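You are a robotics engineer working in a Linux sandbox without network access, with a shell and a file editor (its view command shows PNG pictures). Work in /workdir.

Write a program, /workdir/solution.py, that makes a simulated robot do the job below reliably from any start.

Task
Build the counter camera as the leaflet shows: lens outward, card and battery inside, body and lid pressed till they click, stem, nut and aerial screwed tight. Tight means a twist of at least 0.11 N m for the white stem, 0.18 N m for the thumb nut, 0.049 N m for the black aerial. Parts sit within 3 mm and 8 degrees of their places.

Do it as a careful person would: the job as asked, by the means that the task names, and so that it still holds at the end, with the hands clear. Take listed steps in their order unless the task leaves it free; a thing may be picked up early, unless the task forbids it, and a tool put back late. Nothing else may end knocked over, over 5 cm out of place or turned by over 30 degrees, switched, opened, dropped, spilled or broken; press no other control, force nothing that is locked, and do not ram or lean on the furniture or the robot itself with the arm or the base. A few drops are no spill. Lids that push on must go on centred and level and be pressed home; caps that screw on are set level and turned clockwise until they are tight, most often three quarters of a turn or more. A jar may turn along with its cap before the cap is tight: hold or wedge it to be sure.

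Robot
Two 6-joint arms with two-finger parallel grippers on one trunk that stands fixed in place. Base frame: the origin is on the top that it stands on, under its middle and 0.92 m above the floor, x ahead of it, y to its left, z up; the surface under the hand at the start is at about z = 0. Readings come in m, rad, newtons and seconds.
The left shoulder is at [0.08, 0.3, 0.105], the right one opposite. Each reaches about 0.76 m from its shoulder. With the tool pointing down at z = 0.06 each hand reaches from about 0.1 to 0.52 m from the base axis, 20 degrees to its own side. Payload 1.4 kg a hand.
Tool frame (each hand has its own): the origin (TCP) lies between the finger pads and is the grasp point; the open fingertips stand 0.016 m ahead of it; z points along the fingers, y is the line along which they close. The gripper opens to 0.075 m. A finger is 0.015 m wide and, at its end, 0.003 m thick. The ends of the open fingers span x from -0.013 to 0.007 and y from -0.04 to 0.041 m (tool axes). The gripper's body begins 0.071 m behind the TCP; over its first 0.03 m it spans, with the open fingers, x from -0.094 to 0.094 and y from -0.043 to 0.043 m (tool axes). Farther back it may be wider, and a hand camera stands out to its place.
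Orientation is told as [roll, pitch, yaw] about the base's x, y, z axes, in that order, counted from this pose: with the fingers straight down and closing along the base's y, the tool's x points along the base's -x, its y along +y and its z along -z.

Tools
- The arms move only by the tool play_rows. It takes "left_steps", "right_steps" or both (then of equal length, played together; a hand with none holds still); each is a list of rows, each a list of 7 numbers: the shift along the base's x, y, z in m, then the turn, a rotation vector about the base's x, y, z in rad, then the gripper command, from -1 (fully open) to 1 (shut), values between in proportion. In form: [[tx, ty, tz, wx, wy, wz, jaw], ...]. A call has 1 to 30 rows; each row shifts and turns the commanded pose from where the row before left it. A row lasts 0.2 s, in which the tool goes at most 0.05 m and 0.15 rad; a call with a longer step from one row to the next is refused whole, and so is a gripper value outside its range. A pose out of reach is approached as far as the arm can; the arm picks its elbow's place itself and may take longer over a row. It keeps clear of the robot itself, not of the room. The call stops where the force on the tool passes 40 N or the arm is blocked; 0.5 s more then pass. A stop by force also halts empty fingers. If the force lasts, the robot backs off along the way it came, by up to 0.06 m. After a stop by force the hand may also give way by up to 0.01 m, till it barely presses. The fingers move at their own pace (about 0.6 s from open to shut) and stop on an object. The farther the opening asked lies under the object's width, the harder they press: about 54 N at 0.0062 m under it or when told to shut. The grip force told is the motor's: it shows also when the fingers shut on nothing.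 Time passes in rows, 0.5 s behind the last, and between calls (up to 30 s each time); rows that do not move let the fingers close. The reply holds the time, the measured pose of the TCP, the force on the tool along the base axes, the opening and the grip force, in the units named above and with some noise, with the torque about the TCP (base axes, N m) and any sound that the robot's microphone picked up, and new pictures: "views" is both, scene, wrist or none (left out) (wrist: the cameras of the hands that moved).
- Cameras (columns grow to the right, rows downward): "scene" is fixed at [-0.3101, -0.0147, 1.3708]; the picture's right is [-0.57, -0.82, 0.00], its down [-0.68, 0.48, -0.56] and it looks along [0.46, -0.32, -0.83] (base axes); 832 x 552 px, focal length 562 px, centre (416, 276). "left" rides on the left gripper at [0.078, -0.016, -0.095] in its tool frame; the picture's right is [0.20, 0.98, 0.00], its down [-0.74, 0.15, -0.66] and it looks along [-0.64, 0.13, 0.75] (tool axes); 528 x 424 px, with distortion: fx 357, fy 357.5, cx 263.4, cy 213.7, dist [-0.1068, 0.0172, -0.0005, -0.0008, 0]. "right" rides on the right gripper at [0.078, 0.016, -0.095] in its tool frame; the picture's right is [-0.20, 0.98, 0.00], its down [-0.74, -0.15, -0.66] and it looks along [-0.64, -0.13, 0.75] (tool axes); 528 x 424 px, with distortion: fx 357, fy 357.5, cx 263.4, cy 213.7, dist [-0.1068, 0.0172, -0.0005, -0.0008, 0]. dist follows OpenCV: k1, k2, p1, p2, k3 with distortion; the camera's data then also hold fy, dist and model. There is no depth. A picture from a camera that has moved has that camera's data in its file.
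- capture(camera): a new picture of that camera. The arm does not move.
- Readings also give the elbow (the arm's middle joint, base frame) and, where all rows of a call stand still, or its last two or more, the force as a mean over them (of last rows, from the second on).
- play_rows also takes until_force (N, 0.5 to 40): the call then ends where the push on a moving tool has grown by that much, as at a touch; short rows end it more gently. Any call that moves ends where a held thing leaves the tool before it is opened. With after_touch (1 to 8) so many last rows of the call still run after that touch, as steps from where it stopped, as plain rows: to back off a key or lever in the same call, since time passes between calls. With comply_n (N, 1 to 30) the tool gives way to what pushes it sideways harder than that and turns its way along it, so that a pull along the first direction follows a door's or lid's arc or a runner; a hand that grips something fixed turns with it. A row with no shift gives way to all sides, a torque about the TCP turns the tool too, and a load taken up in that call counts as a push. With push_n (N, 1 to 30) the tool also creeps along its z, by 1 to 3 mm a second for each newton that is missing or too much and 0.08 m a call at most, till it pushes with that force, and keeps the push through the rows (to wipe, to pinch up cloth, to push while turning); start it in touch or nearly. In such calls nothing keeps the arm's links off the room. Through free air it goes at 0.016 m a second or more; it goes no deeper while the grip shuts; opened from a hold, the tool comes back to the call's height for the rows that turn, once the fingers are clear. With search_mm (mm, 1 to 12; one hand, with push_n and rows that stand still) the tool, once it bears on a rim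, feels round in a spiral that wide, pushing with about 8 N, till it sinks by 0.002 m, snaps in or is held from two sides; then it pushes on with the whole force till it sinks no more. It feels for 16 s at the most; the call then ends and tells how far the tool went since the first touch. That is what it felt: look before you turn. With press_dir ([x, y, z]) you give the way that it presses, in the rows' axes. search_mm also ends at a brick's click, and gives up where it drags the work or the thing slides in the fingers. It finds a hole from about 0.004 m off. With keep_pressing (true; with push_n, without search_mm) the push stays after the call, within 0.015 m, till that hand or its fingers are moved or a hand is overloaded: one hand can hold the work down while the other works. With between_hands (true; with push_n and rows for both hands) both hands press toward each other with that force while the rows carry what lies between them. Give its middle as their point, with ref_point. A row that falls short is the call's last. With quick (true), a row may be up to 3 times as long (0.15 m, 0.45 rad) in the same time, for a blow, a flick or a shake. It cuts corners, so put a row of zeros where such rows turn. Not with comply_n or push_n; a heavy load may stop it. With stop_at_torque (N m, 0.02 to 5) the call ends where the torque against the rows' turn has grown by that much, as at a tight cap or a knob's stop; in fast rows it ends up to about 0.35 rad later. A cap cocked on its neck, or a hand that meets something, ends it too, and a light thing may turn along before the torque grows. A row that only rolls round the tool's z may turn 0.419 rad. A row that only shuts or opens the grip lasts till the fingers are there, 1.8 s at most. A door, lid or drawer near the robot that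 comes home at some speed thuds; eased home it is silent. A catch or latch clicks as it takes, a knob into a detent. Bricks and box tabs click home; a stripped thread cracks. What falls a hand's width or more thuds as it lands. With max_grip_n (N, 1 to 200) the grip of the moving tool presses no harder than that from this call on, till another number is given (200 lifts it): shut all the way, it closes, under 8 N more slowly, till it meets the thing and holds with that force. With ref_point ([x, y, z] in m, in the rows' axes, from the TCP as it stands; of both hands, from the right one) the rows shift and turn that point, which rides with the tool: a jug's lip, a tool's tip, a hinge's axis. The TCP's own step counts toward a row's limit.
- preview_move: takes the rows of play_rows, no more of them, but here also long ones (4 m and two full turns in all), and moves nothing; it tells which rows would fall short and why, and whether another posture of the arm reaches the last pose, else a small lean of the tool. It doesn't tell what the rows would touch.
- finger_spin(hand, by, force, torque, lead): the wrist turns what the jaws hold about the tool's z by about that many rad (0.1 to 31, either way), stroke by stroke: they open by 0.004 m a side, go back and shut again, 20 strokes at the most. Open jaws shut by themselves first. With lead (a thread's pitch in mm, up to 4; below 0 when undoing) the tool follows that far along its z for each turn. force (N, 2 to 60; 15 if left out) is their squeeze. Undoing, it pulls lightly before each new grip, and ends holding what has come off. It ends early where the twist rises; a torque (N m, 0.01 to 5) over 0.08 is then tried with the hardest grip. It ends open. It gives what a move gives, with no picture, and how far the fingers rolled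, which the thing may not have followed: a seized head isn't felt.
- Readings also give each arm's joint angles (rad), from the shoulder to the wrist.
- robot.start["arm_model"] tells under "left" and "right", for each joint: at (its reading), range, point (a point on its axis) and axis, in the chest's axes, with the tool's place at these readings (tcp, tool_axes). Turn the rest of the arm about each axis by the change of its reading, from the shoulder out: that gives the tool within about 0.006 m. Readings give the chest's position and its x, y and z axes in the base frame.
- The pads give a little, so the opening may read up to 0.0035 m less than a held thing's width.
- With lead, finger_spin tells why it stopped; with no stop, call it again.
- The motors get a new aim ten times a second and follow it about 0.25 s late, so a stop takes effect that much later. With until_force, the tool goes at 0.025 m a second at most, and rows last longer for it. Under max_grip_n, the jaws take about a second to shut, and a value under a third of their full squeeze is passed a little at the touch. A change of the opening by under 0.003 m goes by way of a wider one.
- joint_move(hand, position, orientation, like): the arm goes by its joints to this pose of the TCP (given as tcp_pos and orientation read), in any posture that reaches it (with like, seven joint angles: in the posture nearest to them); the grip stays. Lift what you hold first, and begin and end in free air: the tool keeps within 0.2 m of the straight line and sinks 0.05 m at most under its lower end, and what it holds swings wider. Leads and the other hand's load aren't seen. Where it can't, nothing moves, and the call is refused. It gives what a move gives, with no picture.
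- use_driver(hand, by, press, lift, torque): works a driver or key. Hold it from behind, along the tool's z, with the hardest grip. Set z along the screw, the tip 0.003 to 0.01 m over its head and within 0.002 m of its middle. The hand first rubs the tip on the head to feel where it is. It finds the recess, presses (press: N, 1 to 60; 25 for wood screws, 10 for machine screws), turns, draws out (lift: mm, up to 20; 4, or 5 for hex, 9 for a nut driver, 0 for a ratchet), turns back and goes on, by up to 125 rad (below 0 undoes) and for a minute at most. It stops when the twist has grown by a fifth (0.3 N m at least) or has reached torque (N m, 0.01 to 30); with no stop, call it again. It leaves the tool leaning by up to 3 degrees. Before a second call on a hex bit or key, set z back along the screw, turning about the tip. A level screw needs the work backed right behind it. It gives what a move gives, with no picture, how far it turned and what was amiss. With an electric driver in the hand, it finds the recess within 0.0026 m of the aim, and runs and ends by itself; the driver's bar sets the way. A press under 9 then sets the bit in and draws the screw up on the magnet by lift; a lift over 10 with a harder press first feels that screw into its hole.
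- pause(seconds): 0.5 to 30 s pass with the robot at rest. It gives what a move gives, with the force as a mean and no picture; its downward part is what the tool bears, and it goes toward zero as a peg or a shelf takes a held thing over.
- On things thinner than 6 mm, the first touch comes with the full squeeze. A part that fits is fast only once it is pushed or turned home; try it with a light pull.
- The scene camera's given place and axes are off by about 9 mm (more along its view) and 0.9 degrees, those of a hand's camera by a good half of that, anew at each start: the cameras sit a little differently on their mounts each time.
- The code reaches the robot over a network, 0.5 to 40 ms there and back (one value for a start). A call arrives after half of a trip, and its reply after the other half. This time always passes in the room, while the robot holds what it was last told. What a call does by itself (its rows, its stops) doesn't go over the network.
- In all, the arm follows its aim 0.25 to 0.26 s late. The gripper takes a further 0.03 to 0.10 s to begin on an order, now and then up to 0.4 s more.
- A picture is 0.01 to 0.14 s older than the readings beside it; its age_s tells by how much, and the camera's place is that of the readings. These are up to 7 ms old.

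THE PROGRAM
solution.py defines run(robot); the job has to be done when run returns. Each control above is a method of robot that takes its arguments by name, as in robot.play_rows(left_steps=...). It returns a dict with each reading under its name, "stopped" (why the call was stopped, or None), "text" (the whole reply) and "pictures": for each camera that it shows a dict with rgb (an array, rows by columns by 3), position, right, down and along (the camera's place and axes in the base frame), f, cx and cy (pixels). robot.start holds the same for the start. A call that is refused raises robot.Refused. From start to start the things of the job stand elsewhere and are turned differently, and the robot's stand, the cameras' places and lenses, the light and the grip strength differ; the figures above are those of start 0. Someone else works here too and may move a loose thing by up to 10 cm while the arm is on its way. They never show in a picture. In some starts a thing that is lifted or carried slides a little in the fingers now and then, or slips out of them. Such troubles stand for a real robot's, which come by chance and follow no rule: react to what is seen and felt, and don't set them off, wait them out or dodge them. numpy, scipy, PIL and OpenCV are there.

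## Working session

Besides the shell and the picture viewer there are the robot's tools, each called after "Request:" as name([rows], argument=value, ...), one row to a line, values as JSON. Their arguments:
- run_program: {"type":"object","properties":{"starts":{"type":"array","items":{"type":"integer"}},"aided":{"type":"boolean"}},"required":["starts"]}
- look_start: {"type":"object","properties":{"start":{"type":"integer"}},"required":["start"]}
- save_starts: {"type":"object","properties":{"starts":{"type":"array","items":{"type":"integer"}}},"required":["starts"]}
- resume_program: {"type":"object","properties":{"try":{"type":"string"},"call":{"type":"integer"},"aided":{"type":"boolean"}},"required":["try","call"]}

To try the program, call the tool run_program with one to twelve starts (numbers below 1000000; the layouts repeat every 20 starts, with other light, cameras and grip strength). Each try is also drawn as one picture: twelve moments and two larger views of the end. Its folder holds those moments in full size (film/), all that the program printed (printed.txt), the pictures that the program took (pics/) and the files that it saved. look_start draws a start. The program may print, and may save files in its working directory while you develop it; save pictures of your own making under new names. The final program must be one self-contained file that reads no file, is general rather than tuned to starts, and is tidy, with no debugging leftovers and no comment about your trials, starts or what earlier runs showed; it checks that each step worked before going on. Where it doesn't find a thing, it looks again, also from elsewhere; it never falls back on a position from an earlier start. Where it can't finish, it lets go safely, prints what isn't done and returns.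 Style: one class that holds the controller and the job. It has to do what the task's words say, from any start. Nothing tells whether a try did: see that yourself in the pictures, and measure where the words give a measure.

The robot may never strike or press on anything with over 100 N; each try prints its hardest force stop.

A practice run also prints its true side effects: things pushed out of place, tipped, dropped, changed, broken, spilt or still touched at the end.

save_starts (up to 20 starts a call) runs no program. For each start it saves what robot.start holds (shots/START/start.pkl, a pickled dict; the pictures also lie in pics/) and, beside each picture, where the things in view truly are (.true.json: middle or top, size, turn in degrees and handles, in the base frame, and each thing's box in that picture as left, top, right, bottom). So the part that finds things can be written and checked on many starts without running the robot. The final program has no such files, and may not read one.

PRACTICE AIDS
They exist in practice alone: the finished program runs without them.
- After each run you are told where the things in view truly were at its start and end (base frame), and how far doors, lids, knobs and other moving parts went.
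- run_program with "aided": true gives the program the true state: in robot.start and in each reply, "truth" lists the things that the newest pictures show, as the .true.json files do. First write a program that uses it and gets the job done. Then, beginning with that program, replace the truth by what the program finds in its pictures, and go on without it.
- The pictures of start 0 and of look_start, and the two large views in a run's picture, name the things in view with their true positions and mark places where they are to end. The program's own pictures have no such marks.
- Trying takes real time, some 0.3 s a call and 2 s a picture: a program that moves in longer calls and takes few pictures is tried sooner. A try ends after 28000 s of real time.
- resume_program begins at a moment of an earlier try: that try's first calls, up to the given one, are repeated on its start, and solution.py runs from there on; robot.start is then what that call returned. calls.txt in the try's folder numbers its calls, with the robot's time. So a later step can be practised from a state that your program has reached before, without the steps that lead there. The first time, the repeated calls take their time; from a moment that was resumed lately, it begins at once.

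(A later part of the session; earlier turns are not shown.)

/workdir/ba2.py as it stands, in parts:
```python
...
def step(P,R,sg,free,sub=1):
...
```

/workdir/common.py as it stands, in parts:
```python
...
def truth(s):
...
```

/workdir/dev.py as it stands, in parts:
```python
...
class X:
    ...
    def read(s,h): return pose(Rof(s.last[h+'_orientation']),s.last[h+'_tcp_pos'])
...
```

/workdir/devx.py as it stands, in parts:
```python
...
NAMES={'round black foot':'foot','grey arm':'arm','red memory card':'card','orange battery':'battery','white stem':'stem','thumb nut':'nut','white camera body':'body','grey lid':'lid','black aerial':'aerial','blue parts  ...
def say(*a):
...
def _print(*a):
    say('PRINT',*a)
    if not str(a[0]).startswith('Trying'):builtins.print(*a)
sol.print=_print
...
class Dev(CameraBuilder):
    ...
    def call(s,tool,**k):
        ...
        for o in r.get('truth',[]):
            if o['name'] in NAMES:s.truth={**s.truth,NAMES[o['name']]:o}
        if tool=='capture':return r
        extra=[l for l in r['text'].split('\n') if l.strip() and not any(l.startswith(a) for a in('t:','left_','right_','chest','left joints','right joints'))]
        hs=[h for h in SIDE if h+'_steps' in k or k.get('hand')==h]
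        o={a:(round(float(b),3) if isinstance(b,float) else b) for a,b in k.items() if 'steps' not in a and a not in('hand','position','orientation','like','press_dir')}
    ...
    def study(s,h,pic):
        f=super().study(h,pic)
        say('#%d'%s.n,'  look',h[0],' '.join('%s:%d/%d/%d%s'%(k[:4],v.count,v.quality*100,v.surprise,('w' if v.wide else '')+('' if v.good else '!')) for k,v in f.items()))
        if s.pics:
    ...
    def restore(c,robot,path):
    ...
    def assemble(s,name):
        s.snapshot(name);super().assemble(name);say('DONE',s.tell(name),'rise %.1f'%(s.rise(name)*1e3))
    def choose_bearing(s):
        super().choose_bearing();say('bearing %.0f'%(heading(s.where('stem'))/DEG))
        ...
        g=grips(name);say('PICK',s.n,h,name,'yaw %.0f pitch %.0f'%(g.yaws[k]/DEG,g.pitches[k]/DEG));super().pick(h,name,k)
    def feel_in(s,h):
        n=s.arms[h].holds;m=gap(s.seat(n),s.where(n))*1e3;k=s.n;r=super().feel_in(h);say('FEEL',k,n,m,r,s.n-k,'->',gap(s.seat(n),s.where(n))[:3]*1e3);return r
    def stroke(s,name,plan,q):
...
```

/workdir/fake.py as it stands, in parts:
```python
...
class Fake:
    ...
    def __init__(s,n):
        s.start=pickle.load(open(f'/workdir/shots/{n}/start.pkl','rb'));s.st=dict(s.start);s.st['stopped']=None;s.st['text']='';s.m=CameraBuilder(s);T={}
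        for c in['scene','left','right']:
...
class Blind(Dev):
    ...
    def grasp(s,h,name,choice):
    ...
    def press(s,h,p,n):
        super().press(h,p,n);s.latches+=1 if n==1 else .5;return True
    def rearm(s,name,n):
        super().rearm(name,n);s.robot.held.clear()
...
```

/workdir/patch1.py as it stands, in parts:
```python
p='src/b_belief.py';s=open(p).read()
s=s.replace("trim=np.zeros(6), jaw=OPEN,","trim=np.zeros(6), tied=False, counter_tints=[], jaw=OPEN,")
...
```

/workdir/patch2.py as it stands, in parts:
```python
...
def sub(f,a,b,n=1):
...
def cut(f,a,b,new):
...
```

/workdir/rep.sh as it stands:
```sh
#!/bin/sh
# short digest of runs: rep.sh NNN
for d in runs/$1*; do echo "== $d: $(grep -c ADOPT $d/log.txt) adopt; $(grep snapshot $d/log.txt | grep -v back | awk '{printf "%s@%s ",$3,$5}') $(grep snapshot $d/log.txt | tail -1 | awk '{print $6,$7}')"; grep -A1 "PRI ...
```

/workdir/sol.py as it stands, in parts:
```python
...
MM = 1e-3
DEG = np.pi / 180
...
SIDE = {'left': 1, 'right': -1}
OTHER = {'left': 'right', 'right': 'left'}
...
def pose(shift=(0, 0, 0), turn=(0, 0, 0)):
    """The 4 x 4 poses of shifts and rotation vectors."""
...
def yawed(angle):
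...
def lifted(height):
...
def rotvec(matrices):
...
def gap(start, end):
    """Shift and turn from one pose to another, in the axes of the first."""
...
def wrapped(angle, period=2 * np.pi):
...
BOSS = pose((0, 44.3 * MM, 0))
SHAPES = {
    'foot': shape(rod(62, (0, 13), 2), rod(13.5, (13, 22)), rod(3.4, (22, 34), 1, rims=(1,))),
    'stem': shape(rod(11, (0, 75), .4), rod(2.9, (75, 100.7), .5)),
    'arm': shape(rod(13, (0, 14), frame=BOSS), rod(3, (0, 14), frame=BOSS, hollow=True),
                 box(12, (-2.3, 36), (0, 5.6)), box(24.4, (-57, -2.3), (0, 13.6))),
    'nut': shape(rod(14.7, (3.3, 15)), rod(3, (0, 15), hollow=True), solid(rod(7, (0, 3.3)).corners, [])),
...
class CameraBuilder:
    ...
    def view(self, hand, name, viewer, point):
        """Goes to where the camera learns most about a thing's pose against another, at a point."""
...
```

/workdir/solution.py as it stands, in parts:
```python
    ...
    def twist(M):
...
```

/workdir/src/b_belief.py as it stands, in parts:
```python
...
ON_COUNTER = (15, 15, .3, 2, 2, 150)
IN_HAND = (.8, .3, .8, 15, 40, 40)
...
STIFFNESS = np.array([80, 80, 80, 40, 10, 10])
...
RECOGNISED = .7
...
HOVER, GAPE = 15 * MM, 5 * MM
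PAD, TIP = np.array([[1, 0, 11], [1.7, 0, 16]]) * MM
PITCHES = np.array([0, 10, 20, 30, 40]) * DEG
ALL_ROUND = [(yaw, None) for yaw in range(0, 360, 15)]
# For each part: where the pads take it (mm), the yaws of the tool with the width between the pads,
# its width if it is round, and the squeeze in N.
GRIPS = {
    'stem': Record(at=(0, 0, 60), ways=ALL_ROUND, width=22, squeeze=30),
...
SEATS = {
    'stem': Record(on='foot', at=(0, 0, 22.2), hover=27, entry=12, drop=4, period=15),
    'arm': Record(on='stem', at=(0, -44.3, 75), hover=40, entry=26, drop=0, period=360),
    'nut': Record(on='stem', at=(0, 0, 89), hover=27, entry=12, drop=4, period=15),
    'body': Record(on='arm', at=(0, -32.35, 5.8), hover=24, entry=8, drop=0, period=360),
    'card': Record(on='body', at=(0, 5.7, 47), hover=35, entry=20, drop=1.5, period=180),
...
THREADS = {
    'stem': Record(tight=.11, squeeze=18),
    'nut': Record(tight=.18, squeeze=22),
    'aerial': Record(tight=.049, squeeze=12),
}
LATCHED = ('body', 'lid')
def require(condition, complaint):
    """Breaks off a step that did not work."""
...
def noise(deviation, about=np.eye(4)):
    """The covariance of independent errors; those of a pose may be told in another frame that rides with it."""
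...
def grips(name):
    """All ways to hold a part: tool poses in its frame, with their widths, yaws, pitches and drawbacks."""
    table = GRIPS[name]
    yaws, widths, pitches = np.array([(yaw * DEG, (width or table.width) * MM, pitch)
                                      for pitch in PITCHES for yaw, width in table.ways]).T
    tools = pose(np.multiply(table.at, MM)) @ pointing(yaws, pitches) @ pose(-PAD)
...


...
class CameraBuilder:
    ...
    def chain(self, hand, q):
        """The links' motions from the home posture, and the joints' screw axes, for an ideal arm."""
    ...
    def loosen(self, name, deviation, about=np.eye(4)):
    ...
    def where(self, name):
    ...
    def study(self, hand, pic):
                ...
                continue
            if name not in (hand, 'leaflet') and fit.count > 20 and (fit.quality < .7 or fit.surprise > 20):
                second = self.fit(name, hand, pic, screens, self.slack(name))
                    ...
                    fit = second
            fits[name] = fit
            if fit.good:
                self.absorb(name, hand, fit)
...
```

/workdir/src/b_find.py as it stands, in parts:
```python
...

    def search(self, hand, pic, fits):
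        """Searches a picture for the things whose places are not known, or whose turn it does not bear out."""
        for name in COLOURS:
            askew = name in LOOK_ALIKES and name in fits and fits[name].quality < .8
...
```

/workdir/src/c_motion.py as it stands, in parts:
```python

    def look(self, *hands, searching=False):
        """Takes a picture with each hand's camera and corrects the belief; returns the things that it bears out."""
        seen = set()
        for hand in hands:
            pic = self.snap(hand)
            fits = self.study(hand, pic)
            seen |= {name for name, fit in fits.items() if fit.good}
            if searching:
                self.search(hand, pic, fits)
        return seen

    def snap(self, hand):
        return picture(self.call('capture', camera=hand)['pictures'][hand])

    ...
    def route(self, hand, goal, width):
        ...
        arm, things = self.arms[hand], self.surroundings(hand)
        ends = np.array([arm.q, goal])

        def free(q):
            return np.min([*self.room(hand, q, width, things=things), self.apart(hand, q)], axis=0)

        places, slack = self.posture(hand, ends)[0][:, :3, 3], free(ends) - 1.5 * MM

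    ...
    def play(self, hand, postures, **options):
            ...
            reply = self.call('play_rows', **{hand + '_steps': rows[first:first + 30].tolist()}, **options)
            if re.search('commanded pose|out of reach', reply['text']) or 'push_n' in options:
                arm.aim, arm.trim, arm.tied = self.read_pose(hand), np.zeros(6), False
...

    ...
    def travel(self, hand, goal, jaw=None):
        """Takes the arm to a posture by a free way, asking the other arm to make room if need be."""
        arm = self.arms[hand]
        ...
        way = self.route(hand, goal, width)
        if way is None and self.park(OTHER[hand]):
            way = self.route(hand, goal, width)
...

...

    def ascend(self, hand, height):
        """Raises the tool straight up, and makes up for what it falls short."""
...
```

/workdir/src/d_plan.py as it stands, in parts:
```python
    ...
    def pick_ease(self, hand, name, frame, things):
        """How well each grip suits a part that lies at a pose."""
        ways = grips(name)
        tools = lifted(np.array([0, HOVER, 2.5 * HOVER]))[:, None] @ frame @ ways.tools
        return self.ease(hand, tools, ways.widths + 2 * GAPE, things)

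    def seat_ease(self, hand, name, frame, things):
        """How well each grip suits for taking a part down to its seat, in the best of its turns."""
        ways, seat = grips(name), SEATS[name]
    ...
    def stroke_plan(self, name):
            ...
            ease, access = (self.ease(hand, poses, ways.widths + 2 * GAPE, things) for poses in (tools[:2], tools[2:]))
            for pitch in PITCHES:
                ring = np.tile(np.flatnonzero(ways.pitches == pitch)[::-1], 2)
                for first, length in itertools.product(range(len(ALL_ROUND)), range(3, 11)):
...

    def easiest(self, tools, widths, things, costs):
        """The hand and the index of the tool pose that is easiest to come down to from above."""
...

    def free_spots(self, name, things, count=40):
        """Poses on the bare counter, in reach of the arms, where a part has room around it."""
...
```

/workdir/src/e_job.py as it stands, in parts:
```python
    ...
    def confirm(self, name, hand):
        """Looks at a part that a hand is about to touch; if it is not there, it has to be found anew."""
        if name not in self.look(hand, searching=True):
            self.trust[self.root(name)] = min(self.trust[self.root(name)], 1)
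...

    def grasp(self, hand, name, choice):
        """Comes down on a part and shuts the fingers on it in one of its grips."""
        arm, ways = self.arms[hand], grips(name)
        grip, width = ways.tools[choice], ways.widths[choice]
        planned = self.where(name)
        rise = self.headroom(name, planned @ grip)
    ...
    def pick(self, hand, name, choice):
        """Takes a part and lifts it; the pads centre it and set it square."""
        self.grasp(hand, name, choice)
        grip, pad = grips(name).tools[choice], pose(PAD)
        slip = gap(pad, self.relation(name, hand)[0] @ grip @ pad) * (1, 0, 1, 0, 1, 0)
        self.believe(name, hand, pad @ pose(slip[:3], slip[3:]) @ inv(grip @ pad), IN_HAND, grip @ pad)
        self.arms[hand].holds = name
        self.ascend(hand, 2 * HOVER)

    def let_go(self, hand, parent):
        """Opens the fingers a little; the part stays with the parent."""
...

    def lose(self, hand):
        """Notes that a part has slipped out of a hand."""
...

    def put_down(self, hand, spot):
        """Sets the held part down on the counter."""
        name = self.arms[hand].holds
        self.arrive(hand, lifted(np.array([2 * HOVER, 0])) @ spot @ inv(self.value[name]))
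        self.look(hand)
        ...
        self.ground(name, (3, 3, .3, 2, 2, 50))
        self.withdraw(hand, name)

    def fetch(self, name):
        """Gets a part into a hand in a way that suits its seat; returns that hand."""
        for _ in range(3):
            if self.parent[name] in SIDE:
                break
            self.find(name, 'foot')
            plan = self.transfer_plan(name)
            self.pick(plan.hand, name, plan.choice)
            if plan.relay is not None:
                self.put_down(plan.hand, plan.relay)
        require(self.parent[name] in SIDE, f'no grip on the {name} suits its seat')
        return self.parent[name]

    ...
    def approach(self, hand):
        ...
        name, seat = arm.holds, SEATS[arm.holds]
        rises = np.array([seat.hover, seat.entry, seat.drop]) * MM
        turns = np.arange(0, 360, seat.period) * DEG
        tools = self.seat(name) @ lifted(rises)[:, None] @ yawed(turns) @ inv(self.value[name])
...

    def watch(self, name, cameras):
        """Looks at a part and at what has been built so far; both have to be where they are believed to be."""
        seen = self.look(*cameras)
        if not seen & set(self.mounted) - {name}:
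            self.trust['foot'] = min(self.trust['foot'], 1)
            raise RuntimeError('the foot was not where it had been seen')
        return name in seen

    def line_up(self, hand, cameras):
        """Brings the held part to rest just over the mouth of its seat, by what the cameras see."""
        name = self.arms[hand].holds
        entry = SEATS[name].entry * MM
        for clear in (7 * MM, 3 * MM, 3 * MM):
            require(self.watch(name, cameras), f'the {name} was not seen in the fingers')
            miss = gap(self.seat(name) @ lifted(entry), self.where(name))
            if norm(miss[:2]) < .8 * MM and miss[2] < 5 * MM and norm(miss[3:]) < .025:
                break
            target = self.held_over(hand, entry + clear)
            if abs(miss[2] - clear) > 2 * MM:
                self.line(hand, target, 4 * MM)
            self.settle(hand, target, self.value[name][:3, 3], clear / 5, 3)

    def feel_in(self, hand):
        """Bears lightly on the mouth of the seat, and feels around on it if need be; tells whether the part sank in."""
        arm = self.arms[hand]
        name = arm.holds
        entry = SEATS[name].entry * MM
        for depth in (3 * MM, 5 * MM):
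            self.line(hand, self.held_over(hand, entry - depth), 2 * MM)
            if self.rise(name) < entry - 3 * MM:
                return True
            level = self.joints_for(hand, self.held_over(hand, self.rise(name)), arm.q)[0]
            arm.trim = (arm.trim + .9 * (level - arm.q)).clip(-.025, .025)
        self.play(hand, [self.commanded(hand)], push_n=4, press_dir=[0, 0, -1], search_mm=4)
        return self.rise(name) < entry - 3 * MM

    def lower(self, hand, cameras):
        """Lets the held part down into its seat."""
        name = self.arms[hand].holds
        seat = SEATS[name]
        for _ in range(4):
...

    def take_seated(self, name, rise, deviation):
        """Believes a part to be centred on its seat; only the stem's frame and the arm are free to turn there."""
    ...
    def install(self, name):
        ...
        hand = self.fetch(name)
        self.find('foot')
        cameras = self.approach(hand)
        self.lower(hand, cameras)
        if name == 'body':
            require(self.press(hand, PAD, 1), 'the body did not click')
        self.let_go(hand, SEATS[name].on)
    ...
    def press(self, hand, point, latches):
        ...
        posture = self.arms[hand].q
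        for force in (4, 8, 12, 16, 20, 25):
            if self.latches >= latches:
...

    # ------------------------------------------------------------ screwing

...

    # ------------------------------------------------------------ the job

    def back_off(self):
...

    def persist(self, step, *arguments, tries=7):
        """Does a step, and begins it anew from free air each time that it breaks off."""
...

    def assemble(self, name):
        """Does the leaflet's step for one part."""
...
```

```bash
cd /workdir; cat > /tmp/p3.py <<'EOF'
import sys; sys.path.insert(0,'/workdir')
from patch2 import *
# ---- belief
sub('b_belief.py','''PITCHES = np.array([0, 10, 20, 30, 40]) * DEG
''','''PITCHES = np.array([0, 10, 20, 30, 40]) * DEG
LOW_PITCHES = np.array([50, 60, 70]) * DEG
# How far a held part may sink in the fingers without touching anything on its way.
SAG = 20 * MM
''')
sub('b_belief.py','''    yaws, widths, pitches = np.array([(yaw * DEG, (width or table.width) * MM, pitch)
                                      for pitch in PITCHES for yaw, width in table.ways]).T''',
'''    leans = np.r_[PITCHES, LOW_PITCHES] if name == 'nut' else PITCHES
    yaws, widths, pitches = np.array([(yaw * DEG, (width or table.width) * MM, pitch)
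                                      for pitch in leans for yaw, width in table.ways]).T''')
cut('b_belief.py',"            if name not in (hand, 'leaflet') and fit.count > 20","            fits[name] = fit\n",
'''            scales = (1, 3) if self.parent.get(name) in SIDE else (1,) * (name not in (hand, 'leaflet'))
            for scale in scales:
                if fit.count > 20 and (fit.quality < .7 or fit.surprise > 20):
                    slack = scale ** 2 * self.slack(name)
                    second = self.fit(name, hand, pic, screens, slack)
                    needed = max(.6 + 4 / fit.count, fit.quality + (.1 if fit.surprise < 20 else -.03))
                    if second is not None and second.good and second.quality > needed and second.count > .7 * fit.count:
                        self.cov[self.slot[name], self.slot[name]] += slack
                        fit = second
                        break
''')
# ---- find
sub('b_find.py','''    def search(self, hand, pic, fits):
        """Searches a picture for the things whose places are not known, or whose turn it does not bear out."""
''','''    def search_bearing(self, hand, pic):
        """Searches a picture for the way in which the arm points from the stem, with all that it carries."""
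        name, before, merits = 'body' if 'body' in self.mounted else 'arm', self.value['arm'], {0: RECOGNISED - .05}
        swing = (0, 0, 0, 0, 0, 130)
        for turn in np.arange(1, 24) * 15 * DEG:
            self.value['arm'] = yawed(turn) @ before
            fit = self.fit(name, hand, pic, self.screens(hand), noise(swing, self.relation('stem', name)[0]))
            if fit is not None and fit.good:
                merits[turn] = fit.quality - 5 / fit.count - .005 * fit.surprise
        turn = max(merits, key=merits.get)
        self.value['arm'] = yawed(turn) @ before
        if turn:
            self.loosen('arm', swing, BOSS)
            self.study(hand, pic)

    def search(self, hand, pic, fits):
        """Searches a picture for the things whose places are not known, or whose turn it does not bear out."""
        swinging = [fits[name] for name in self.riders('arm') if name in fits and name in self.mounted]
        if swinging and not any(fit.good for fit in swinging) and not self.is_lost('foot'):
            self.search_bearing(hand, pic)
''')
# ---- motion
cut('c_motion.py','    def look(self','    def snap(self','''    def look(self, *hands, searching=False):
        """Corrects the belief by a picture from each hand; tells for the things in sight whether they are borne out."""
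        seen = {}
        for hand in hands:
            pic = self.snap(hand)
            fits = self.study(hand, pic)
            seen.update({name: fit.good for name, fit in fits.items()
                         if (fit.good or fit.count > 30) and not seen.get(name)})
            if searching:
                self.search(hand, pic, fits)
        return seen

''')
sub('c_motion.py','''        ends = np.array([arm.q, goal])

        def free(q):
            return np.min([*self.room(hand, q, width, things=things), self.apart(hand, q)], axis=0)
''','''        ends, load = np.array([arm.q, goal]), self.load(hand)
        load = np.vstack([load, load[::2] - SAG * self.where(hand)[2, :3]])

        def free(q):
            return np.min([*self.room(hand, q, width, load, things), self.apart(hand, q)], axis=0)
''')
sub('c_motion.py',''' or 'push_n' in options:''',''':''')
sub('c_motion.py','''"""Takes the arm to a posture by a free way, asking the other arm to make room if need be."""''',
'''"""Takes the arm to a posture by a free way; the other arm makes room if need be, unless it is at work."""''')
sub('c_motion.py','''if way is None and self.park(OTHER[hand]):''','''if way is None and not len(self.arms[OTHER[hand]].claim) and self.park(OTHER[hand]):''')
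sub('c_motion.py','''    def ascend(self, hand, height):''','''    def twist(self, hand, torque):
        """Leans the soft arm so that the tool turns clockwise with that torque; returns how far it has turned."""
        arm, before = self.arms[hand], self.where(hand)
        arm.trim = np.zeros(6)
        leaning = arm.q - torque * self.chain(hand, arm.q).axes[:, 2] / STIFFNESS
        self.play(hand, self.between(self.commanded(hand), leaning, .02))
        return -rotvec(self.where(hand) @ inv(before))[2]

    def ascend(self, hand, height):''')
# ---- plan
sub('d_plan.py','''            for pitch in PITCHES:
                ring''','''            for pitch in np.unique(ways.pitches):
                ring''')
cut('d_plan.py','    def easiest(','    def free_spots','''    def easiest(self, tools, widths, things, costs, turns=(0,)):
        """The hand and the index of the tool pose that is easiest to come down to, in each of these turns."""
        axis = pose(self.where('foot')[:3, 3])
        moves = lifted(np.array([0, HOVER, 2.5 * HOVER]))[:, None] @ axis @ yawed(np.array(turns)) @ inv(axis)
        tools = moves.reshape(-1, 1, 4, 4) @ tools
        ease = np.array([self.ease(hand, tools, widths, things) for hand in SIDE])
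        require(ease.max() > 0, 'no hand has room to get there')
        way = np.array([norm(gap(self.where(hand), tools[0])[:, 3:], axis=1) for hand in SIDE])
        side, choice = np.unravel_index(np.where(ease > 0, ease - costs - .05 * way, -9).argmax(), ease.shape)
        return list(SIDE)[side], choice

''')
# ---- job
sub('e_job.py','''        if name not in self.look(hand, searching=True):''','''        if not self.look(hand, searching=True).get(name):''')
sub('e_job.py','''        self.arrive(hand, lifted(np.array([2 * HOVER, 0])) @ spot''','''        self.arrive(hand, lifted(np.array([HOVER + SAG, 0])) @ spot''')
sub('e_job.py','''        self.ascend(hand, 2 * HOVER)

    def let_go''','''        self.ascend(hand, HOVER + SAG)

    def let_go''')
sub('e_job.py','''        rises = np.array([seat.hover, seat.entry, seat.drop]) * MM
''','''        rises = np.array([seat.hover + .7 * SAG / MM, seat.entry, seat.drop]) * MM
''')
cut('e_job.py','    def watch(','    def take_seated','''    def watch(self, name, cameras):
        """Looks at a part and at what it goes on, which has to be where it is believed to be."""
        seen = self.look(*cameras)
        carriers = self.mounted if SEATS[name].on in ('foot', 'stem') else self.riders('arm')
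        verdicts = [seen[other] for other in carriers if other in seen and other != name]
        if verdicts and not any(verdicts):
            self.trust['foot'] = min(self.trust['foot'], 1)
            raise RuntimeError(f'the {SEATS[name].on} was not where it had been seen')
        return seen.get(name)

    def line_up(self, hand, cameras, aside):
        """Brings the held part to rest just over the mouth of its seat, by what the cameras see."""
        name = self.arms[hand].holds
        entry = SEATS[name].entry * MM
        for clear in (7 * MM, 3 * MM, 3 * MM):
            require(self.watch(name, cameras), f'the {name} was not seen in the fingers')
            miss = gap(aside @ self.seat(name) @ lifted(entry), self.where(name))
            require(norm(miss[:2]) < 2 * HOVER, f'the {name} is not over its seat')
            if norm(miss[:2]) < .8 * MM and miss[2] < 5 * MM and norm(miss[3:]) < .025:
                break
            clear = min(clear, max(miss[2], 3 * MM))
            target = aside @ self.held_over(hand, entry + clear)
            if norm(miss[:3] - clear * Z) > 3 * MM:
                self.line(hand, target, 4 * MM)
            self.settle(hand, target, self.value[name][:3, 3], clear / 5, 3)

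    def feel_in(self, hand, aside):
        """Lowers the held part onto the mouth of its seat and bears on it a little; tells whether it sank in."""
        arm = self.arms[hand]
        name, seat = arm.holds, SEATS[arm.holds]
        inside = (seat.entry - min(3, (seat.entry - seat.drop) / 2)) * MM
        self.line(hand, aside @ self.held_over(hand, (seat.entry - 4) * MM), 2 * MM)
        for force in (5, 8):
            if self.rise(name) > inside:
                self.bear(hand, arm.q, force, self.value[name] [:3, 3])
        return self.rise(name) < inside

    def lower(self, hand, cameras):
        """Lets the held part down into its seat; if it lands on the rim, it is tried a little to each side."""
        arm = self.arms[hand]
        name, seat = arm.holds, SEATS[arm.holds]
        for attempt in range(7):
            aside = pose(1.2 * MM * (attempt > 1) * yawed(2.5 * attempt)[:3, 0])
            self.line_up(hand, cameras, aside)
            if self.feel_in(hand, aside):
                if self.rise(name) > (seat.drop + 1) * MM:
                    self.descend(hand, self.rise(name) - seat.drop * MM)
                self.look(*cameras)
                if self.rise(name) < max(seat.drop + 3.5, .5 * seat.entry) * MM:
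                    return
            arm.trim = np.zeros(6)
            self.line(hand, lifted((seat.entry + 5) * MM - self.rise(name)) @ self.where(hand))
            self.loosen(name, IN_HAND, inv(self.value[name]) @ pose(PAD))
            self.loosen('foot', (1, 1, 0, 0, 0, 20))
        raise RuntimeError(f'the {name} did not go into its seat')

    def descend(self, hand, depth):
        """Takes a part that has entered its seat straight down from where it is, so as not to pry at the seat."""
        self.arms[hand].trim = np.zeros(6)
        self.line(hand, pose(-depth * self.seat(self.arms[hand].holds)[:3, 2]) @ self.where(hand), 3 * MM, until_force=12)

'''.replace('name] [:3','name][:3'))
sub('e_job.py','''        self.withdraw(hand, name)
        self.look(*cameras)

''','''        self.withdraw(hand, name)
        if all(self.look(*cameras).get(name) is False for _ in range(2)) and self.is_gone(name, cameras[-1]):
            self.mounted.remove(name)
            self.mislay(name)
            raise RuntimeError(f'the {name} did not stay on its seat')

    def is_gone(self, name, hand):
        """Whether a camera plainly sees something of another colour where a part should be."""
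        pic, screens = self.snap(hand), self.screens(hand)
        self.balance(hand, pic, screens)
        shown, match = self.colour_check(name, pic, self.relation(name, (hand, 'camera'))[0], screens)
        return shown > .4 and match < .12

''')
cut('e_job.py','    def lose(self','    def put_down','''    def mislay(self, name):
        """Notes that a part has fallen and has to be searched for."""
        self.ground(name, ON_COUNTER)
        self.trust[name] = 0

    def lose(self, hand):
        name, self.arms[hand].holds = self.arms[hand].holds, None
        self.mislay(name)
        raise RuntimeError(f'the {name} slipped out of the fingers')

''')
sub('e_job.py','for force in (4, 8, 12, 16, 20, 25):','for force in (4, 8, 12, 15, 18, 20):')
cut('e_job.py','    def rearm(','    # ------------------------------------------------------------ screwing','''    def take_hold(self, name, turns=(0,)):
        """Grips a part that is mounted, with the hand that has most room for it."""
        ways = grips(name)
        frame = pose(self.where(name)[:3, 3]) if name in THREADS else self.where(name)
        hand, choice = self.easiest(frame @ ways.tools, ways.widths + 2 * GAPE, self.surroundings(without=[name]),
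                                    ways.costs, turns)
        self.grasp(hand, name, choice, upright=name in THREADS)
        return hand

    def leave_hold(self, hand, name):
        self.bear(hand, self.arms[hand].q, 0)
        self.set_jaw(hand, self.arms[hand].width + 2 * GAPE)
        self.withdraw(hand, name)

    def rearm(self, handle, height):
        """Lifts a part a little and sets it back, without which a latch that has let go does not take again."""
        hand = self.take_hold(handle)
        self.set_jaw(hand, 0, max_grip_n=40)
        arm, start = self.arms[hand], self.where(hand)
        posture = arm.q
        for force in np.arange(4, 14):
            self.bear(hand, posture, -force)
            if self.where(hand)[2, 3] > start[2, 3] + height:
                break
        for force in (0, 3, 5):
            if self.where(hand)[2, 3] > start[2, 3] + MM:
                self.bear(hand, posture, force)
        if handle == 'body':
            self.press(hand, PAD, 1)
        self.leave_hold(hand, handle)

    def latch(self):
        """Sees to it that the body and the lid, as far as they are on, have clicked and not come loose since."""
        wanted = sum(name in self.mounted for name in LATCHED)
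        handles = [name for name in ('aerial', 'lid') if name in self.mounted] or ['body']
        for handle, height in [(None, 0)] + [(name, height) for height in (5 * MM, 7 * MM) for name in handles]:
            if self.latches < wanted and handle:
                self.attempt(self.rearm, handle, height)
            if self.latches < wanted and 'lid' in self.mounted:
                self.find('foot')
                self.press_lid()
        require(self.latches >= wanted, 'a latch did not take')

''')
sub('e_job.py','''    def grasp(self, hand, name, choice):
        """Comes down on a part and shuts the fingers on it in one of its grips."""
        arm, ways = self.arms[hand], grips(name)
        grip, width = ways.tools[choice], ways.widths[choice]
''','''    def grasp(self, hand, name, grip, width):
        """Comes down on a part and shuts the fingers on it, with the tool at a pose in the part's frame."""
        arm = self.arms[hand]
''')
sub('e_job.py','''        self.grasp(hand, name, choice)
        grip, pad = grips(name).tools[choice], pose(PAD)
''','''        grip, pad = grips(name).tools[choice], pose(PAD)
        self.grasp(hand, name, grip, grips(name).widths[choice])
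''')
sub('e_job.py','''        ways = grips(name)
        frame = pose(self.where(name)[:3, 3]) if name in THREADS else self.where(name)
        hand, choice = self.easiest(frame @ ways.tools, ways.widths + 2 * GAPE, self.surroundings(without=[name]),
                                    ways.costs, turns)
        self.grasp(hand, name, choice, upright=name in THREADS)
''','''        self.find('foot')
        ways, things = grips(name), self.surroundings(without=[name])
        hand, choice = self.easiest(self.where(name) @ ways.tools, ways.widths + 2 * GAPE, things, ways.costs, turns)
        self.grasp(hand, name, ways.tools[choice], ways.widths[choice])
''')
sub('e_job.py','''    # ------------------------------------------------------------ the job
''','''    def cinch(self, name):
        """Grips a screwed part hard and keeps up a twist on it till it turns no further, nor any thread under it."""
        hand, turned = self.take_hold(name, (0, -12 * DEG, -24 * DEG)), [1., 1.]
        self.set_jaw(hand, 0, max_grip_n=54)
        while sum(turned[-2:]) > .5 * DEG and sum(turned[2:]) < 20 * DEG:
            turned.append(self.twist(hand, THREADS[name].lean))
        self.leave_hold(hand, name)
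        if 'arm' in self.mounted:
            self.loosen('arm', (0, 0, 0, 0, 0, abs(sum(turned[2:])) / MM), BOSS)
        self.look(hand, searching=True)
        require(sum(turned[-2:]) <= .5 * DEG, f'the {name} still turns')

    # ------------------------------------------------------------ the job
''')
sub('b_belief.py','''    'stem': Record(tight=.11, squeeze=18),
    'nut': Record(tight=.18, squeeze=22),
    'aerial': Record(tight=.049, squeeze=12),''','''    'stem': Record(tight=.11, squeeze=18, lean=.45),
    'nut': Record(tight=.18, squeeze=22, lean=.6),
    'aerial': Record(tight=.049, squeeze=12, lean=.3),''')
cut('e_job.py','    def persist(','    def assemble','''    def attempt(self, step, *arguments):
        """Does a step, or gets back into free air if it breaks off; tells whether it worked."""
        try:
            step(*arguments)
            return True
        except (RuntimeError, self.robot.Refused) as setback:
            print('Setback:', setback)
        with contextlib.suppress(RuntimeError, self.robot.Refused):
            self.back_off()
        return False

    def persist(self, step, *arguments):
        """Does a step, and begins it anew each time that it breaks off."""
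        require(any(self.attempt(step, *arguments) for _ in range(7)), 'too many setbacks')

''')
EOF
python3 /tmp/p3.py && sh mk.sh && python3 -c "import sol"; cat fake.py | head -80
```

```text
"""kinematic stand-in for the robot, to shake out errors before a real try"""
import sys,os,pickle,json
from devx import *
class Fake:
    class Refused(Exception):pass
    def __init__(s,n):
        s.start=pickle.load(open(f'/workdir/shots/{n}/start.pkl','rb'));s.st=dict(s.start);s.st['stopped']=None;s.st['text']='';s.m=CameraBuilder(s);T={}
        for c in['scene','left','right']:
            for t in json.load(open(f'/workdir/shots/{n}/pics/000_{c}.true.json'))['things']:T.setdefault(t['name'],t)
        def walk(o):
            if isinstance(o,dict):
                if 'name' in o:yield o
                else:
                    for v in o.values():yield from walk(v)
            elif isinstance(o,(list,tuple)):
                for v in o:yield from walk(v)
        f=f'/workdir/runs/005_start{n}/log.pkl'
        if os.path.exists(f):T={**{o['name']:o for o in walk(pickle.load(open(f,'rb')))},**T}
        s.T={NAMES[k]:v for k,v in T.items() if k in NAMES}
    def play_rows(s,**k):
        s.st=dict(s.st);s.m.reply=s.st;s.st['stopped']='torque' if 'stop_at_torque' in k else None
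        for h in SIDE:
            if h+'_steps' not in k:continue
            T=s.m.read_pose(h);q=np.array(s.st[h+'_joint angles'])[JOINTS];assert 0<len(k[h+'_steps'])<=30
            for r in k[h+'_steps']:
                assert norm(r[:3])<=.05 and norm(r[3:6])<=.15 and abs(r[6])<=1,r
                p=T[:3,3]+r[:3];T=pose(turn=r[3:6])@T;T[:3,3]=p;q,ok=s.m.ideal_joints(h,T,q);lo,hi=s.m.arms[h].limits
                if not ok or (q<lo).any() or (q>hi).any():say('FAKE limit',q*1e3)
            s.st[h+'_tcp_pos']=T[:3,3];s.st[h+'_orientation']=Rotation.from_matrix((T@FINGERS_DOWN)[:3,:3]).as_euler('xyz');s.st[h+'_joint angles']=np.insert(q,2,0);s.st[h+'_width']=max((1-r[6])*OPEN/2,s.held.get(h,0));s.st['t']+=.5+.2*len(k[h+'_steps'])
        return s.st
    held={}
    def capture(s,camera):return dict(pictures={camera:dict(s.start['pictures'][camera],rgb=s.start['pictures'][camera]['rgb']*0)},text='')
    def __getattr__(s,n):return lambda **k:s.st
class Blind(Dev):
    def look(s,*hands,searching=False):
        for h in hands*searching:
            back=inv(s.where((h,'camera')));new=[]
            for k,o in s.robot.T.items():
                p=place(back,np.array([o['centre']]) if k!='leaflet' else place(tpose(o)@yawed(0),np.array([[-.2,-.09,0]])))
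                if s.trust[k]<2 and in_view(s.lens,p,30)[0] and norm(p)<.42:
                    s.believe(k,None,tpose(o),(1,1,.3,2,2,5));s.trust[k]+=1;new.append(k)
            say('glance',h,new)
        return set(s.known)
    def grasp(s,h,name,choice):
        s.robot.held[h]=grips(name).widths[choice]-.001;super().grasp(h,name,choice)
    def let_go(s,h,*a):
        s.robot.held[h]=0;super().let_go(h,*a)
    def stroke(s,name,plan,q):
        s.robot.held[plan.hand]=GRIPS[name].width*MM;super().stroke(name,plan,q);s.robot.held[plan.hand]=0;s.value[name][2,3]=SEATS[name].at[2]*MM;return True
    def press(s,h,p,n):
        super().press(h,p,n);s.latches+=1 if n==1 else .5;return True
    def rearm(s,name,n):
        super().rearm(name,n);s.robot.held.clear()
if __name__=='__main__':
    d='/tmp/fk%s'%sys.argv[1];os.makedirs(d,exist_ok=True);os.chdir(d);open('log.txt','w');Blind(Fake(int(sys.argv[1]))).build()
```

```bash
cd /workdir; python3 - <<'EOF'
s=open('fake.py').read()
s=s.replace("return set(s.known)","return dict.fromkeys(s.known,True)")
s=s.replace("""    def grasp(s,h,name,choice):
        s.robot.held[h]=grips(name).widths[choice]-.001;super().grasp(h,name,choice)""","""    def grasp(s,h,name,g,w):
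        s.robot.held[h]=w-.001;super().grasp(h,name,g,w)
    def leave_hold(s,h,n):
        s.robot.held[h]=0;super().leave_hold(h,n)
    def twist(s,h,m):return 0""")
s=s.replace("""    def rearm(s,name,n):
        super().rearm(name,n);s.robot.held.clear()
""","")
open('fake.py','w').write(s)
s=open('devx.py').read()
s=s.replace("""            if o['name'] in NAMES:s.truth={**s.truth,NAMES[o['name']]:o}
""","""            if o['name'] in NAMES:
                n=NAMES[o['name']];old=s.truth.get(n);s.truth={**s.truth,n:o}
                if old and s.parent[n] is None and (norm(np.subtract(old['centre'],o['centre']))>.008 or abs(old['tilt']-o['tilt'])>10):say('MOVED',s.n,n,old['centre'],old['yaw'],o['centre'],o['yaw'],o['tilt'])
""")
s=s.replace("""'rise %.1f'%(s.rise(name)*1e3))
""","""'rise %.1f'%(s.rise(name)*1e3),s.yaws())
    def yaws(s):
        y={k:s.truth.get(k,{}).get('yaw',0) for k in SHAPES};w=lambda a,b:'%s-%s %.0f'%(a,b,wrapped(y[a]-y[b],360))
        return 'foot %.0f '%y['foot']+' '.join(w(a,b) for a,b in(('stem','foot'),('arm','stem'),('nut','stem'),('aerial','body')) if a in s.mounted)
    def twist(s,h,m):
        r=super().twist(h,m);say('twist %.2f read %.2f turned %.1f'%(m,s.reply[h+'_torque'][2],r/DEG));return r
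    def cinch(s,name):
        say('CINCH',name,s.n,s.yaws());super().cinch(name);say('CINCHED',name,s.n,s.yaws())
    def rearm(s,name,height):
        say('REARM',s.n,name,height);super().rearm(name,height)
""")
s=s.replace("""    def feel_in(s,h):
        n=s.arms[h].holds;m=gap(s.seat(n),s.where(n))*1e3;k=s.n;r=super().feel_in(h)""","""    def feel_in(s,h,a):
        n=s.arms[h].holds;m=gap(s.seat(n),s.where(n))*1e3;k=s.n;r=super().feel_in(h,a)""")
s=s.replace("""        f=super().study(h,pic)
""","""        held={a.holds:s.value[a.holds] for a in s.arms.values() if a.holds};f=super().study(h,pic)
        for k,v in held.items():
            g=gap(v,s.value[k])*1e3
            if norm(g[:3])>3.5 or norm(g[3:])>100:say('SLID',s.n,k,g)
""")
s=s.replace("startswith('Trying')","startswith('Setback')")
open('devx.py','w').write(s)
EOF
sed -i 's/PRINT Trying again: /PRINT Setback: /' rep.sh
export OMP_NUM_THREADS=1; (time python3 fake.py 0) 2>&1 | tail -5; grep -v "^#\|^glance" /tmp/fk0/log.txt | cut -c1-120 | tail -32
cat > solution.py <<'EOF'
import sys; sys.path.insert(0,'/workdir')
from devx import *
@guard
def run(robot):
    c=Dev.restore(robot,'/workdir/runs/015_start27/snap_back728.pkl')
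    for a in c.arms.values():a.links=a.links[1:];a.centres=a.centres[1:];a.radii=a.radii[1:]
    c.back_off();c.persist(c.latch);c.pics=False
    def go(h,M,total,n):
        t=0
        for k in range(n):
            d=c.twist(h,M);t+=d
            if k%4==3:c.snap(OTHER[h]);say('TW',c.yaws())
            if abs(t)>total*DEG:break
        c.snap(OTHER[h]);say('TW end',c.yaws())
    h=c.take_hold('aerial',(0,));c.set_jaw(h,0,max_grip_n=54)
    c.view(OTHER[h],'aerial','body',c.seat('aerial')[:3,3])
    go(h,.3,30,6);go(h,-.4,45,30);go(h,.4,60,35)
    for M in(.5,.6,.8):go(h,M,10,3)
    c.leave_hold(h,'aerial');c.park(h);c.find('foot')
    h=c.take_hold('nut',(0,.3,.6,-.3));c.set_jaw(h,0,max_grip_n=54)
    c.view(OTHER[h],'nut','stem',c.seat('nut')[:3,3])
    go(h,.6,20,8);go(h,-.6,36,22);go(h,.6,60,30)
    for M in(.8,1.,1.3):go(h,M,10,5)
    c.leave_hold(h,'nut')
EOF
```

```text
The camera is built.

real	0m43.943s
user	0m42.422s
sys	0m1.496s
DONE arm [355  24 104] y-80 t0 rise 0.0 foot 0 stem-foot 0 arm-stem 0
=== snapshot nut call 58 t107 cpu16
PICK 58 left nut yaw 120 pitch 20
FEEL 67 nut [-0. -0. 15.  0. -0. -0.] True 1 -> [-0. -0.  8.]
stroke 80 nut 10 False sq22 rise 4.0 foot None
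stroke 85 nut 10 False sq22 rise 0.0 foot None
DONE nut [399  32 119] y-80 t0 rise 0.0 foot 0 stem-foot 0 arm-stem 0 nut-stem 0
=== snapshot body call 87 t160 cpu22
PICK 87 right body yaw 90 pitch 30
FEEL 98 body [ 0. -0. 11.  0.  0.  0.] True 1 -> [ 0. -0.  4.]
DONE body [324  19 139] y-80 t0 rise 0.0 foot 0 stem-foot 0 arm-stem 0 nut-stem 0
=== snapshot card call 109 t191 cpu25
PICK 109 left card yaw 0 pitch 30
FEEL 120 card [-0. -0. 23.  0. -0.  0.] True 1 -> [-0. -0. 16.]
DONE card [329  20 167] y-80 t0 rise 1.5 foot 0 stem-foot 0 arm-stem 0 nut-stem 0
=== snapshot battery call 124 t221 cpu31
PICK 124 left battery yaw 270 pitch 40
PICK 133 left battery yaw 180 pitch 40
FEEL 143 battery [-0.  -0.  47.5 -0.  -0.   0. ] True 1 -> [-0.  -0.  40.5]
DONE battery [308  16 156] y-80 t0 rise 2.0 foot 0 stem-foot 0 arm-stem 0 nut-stem 0
=== snapshot lid call 147 t259 cpu36
PICK 147 right lid yaw 0 pitch 40
FEEL 158 lid [ 0. -0.  9. -0.  0. -0.] True 1 -> [ 0. -0.  2.]
REARM 174 lid 0.005
DONE lid [315  17 177] y-80 t0 rise 2.0 foot 0 stem-foot 0 arm-stem 0 nut-stem 0
=== snapshot aerial call 197 t323 cpu38
PICK 197 left aerial yaw 0 pitch 30
FEEL 207 aerial [-0.  -0.  14.5  0.  -0.   0. ] True 1 -> [-0.  -0.   7.5]
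stroke 222 aerial 7 False sq12 rise 4.0 foot None
stroke 227 aerial 7 False sq12 rise 0.0 foot None
DONE aerial [353  24 208] y-80 t0 rise 0.0 foot 0 stem-foot 0 arm-stem 0 nut-stem 0 aerial-body 0
PRINT The camera is built.
```

Request:
resume_program(try="015_start27", call=728, aided=true)

```text
start 27: the program ran to its end; ended at 1282 s after 280 calls; force stops 0; side effects: none; picture: runs/017_start27/film.png
truly, at the start (base frame, m): round black foot middle [0.317, 0.051, 0.017], turned -68.0 degrees; grey arm middle [0.288, 0.228, 0.015], turned -100.0 degrees; red memory card middle [0.264, -0.103, 0.024], turned -117.0 degrees; orange battery middle [0.179, 0.035, 0.029], turned -133.0 degrees; white stem middle [0.419, 0.274, 0.059], turned -113.0 degrees; thumb nut middle [0.519, 0.283, 0.008], turned 104.0 degrees; white camera body middle [0.475, -0.042, 0.036], turned 5.0 degrees; grey lid middle [0.469, 0.123, 0.012], turned -83.0 degrees; black aerial middle [0.396, 0.218, 0.052], turned -113.0 degrees; blue parts board middle [0.329, 0.279, 0.01], turned -113.0 degrees; small green bag middle [0.298, -0.42, 0.049], its own corners [[0.194, -0.338, 0.049], [0.184, -0.488, 0.049], [0.384, -0.501, 0.048], [0.394, -0.351, 0.048]], 100% lying open; small red bag middle [0.296, -0.417, 0.045], its own corners [[0.187, -0.342, 0.044], [0.186, -0.492, 0.045], [0.386, -0.492, 0.044], [0.387, -0.342, 0.044]], 100% lying open; green tray middle [0.527, -0.337, 0.008], turned -90.0 degrees; small blue bag middle [0.294, -0.418, 0.037], its own corners [[0.185, -0.344, 0.037], [0.185, -0.494, 0.036], [0.385, -0.493, 0.036], [0.385, -0.343, 0.036]], 100% lying open; small red bag middle [0.293, -0.415, 0.033], its own corners [[0.178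, -0.349, 0.032], [0.189, -0.498, 0.032], [0.389, -0.483, 0.032], [0.377, -0.334, 0.032]], 100% lying open; small red bag middle [0.294, -0.431, 0.051], its own corners [[0.19, -0.348, 0.051], [0.179, -0.497, 0.051], [0.379, -0.512, 0.05], [0.389, -0.362, 0.051]], 100% lying open
truly, at the end (base frame, m): round black foot middle [0.325, 0.057, 0.017], turned -78.0 degrees; grey arm middle [0.307, 0.097, 0.104], turned -156.0 degrees; white stem middle [0.325, 0.057, 0.073], turned -130.0 degrees; thumb nut middle [0.325, 0.057, 0.119], turned 27.0 degrees; white camera body middle [0.293, 0.126, 0.14], turned -156.0 degrees; grey lid middle [0.29, 0.134, 0.179], turned -156.0 degrees; black aerial middle [0.305, 0.1, 0.211], turned -78.0 degrees; blue parts block middle [0.286, -0.115, 0.01], turned -117.0 degrees; blue parts board middle [0.329, 0.279, 0.01], turned -113.0 degrees; camera leaflet middle [0.624, -0.028, 0.133], turned -90.0 degrees; spares drawer middle [0.042, 0.14, -0.092], slid to 0.0 (shut 0.0, open 0.25)
truly, parts that move: spares drawer slides from 0 (shut) to 250 (open) mm: 0 at the start, 0 to 0 on the way, 0 at the end; stationery drawer slides from 0 (shut) to 250 (open) mm: 0 at the start, 0 to 0 on the way, 0 at the end
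```

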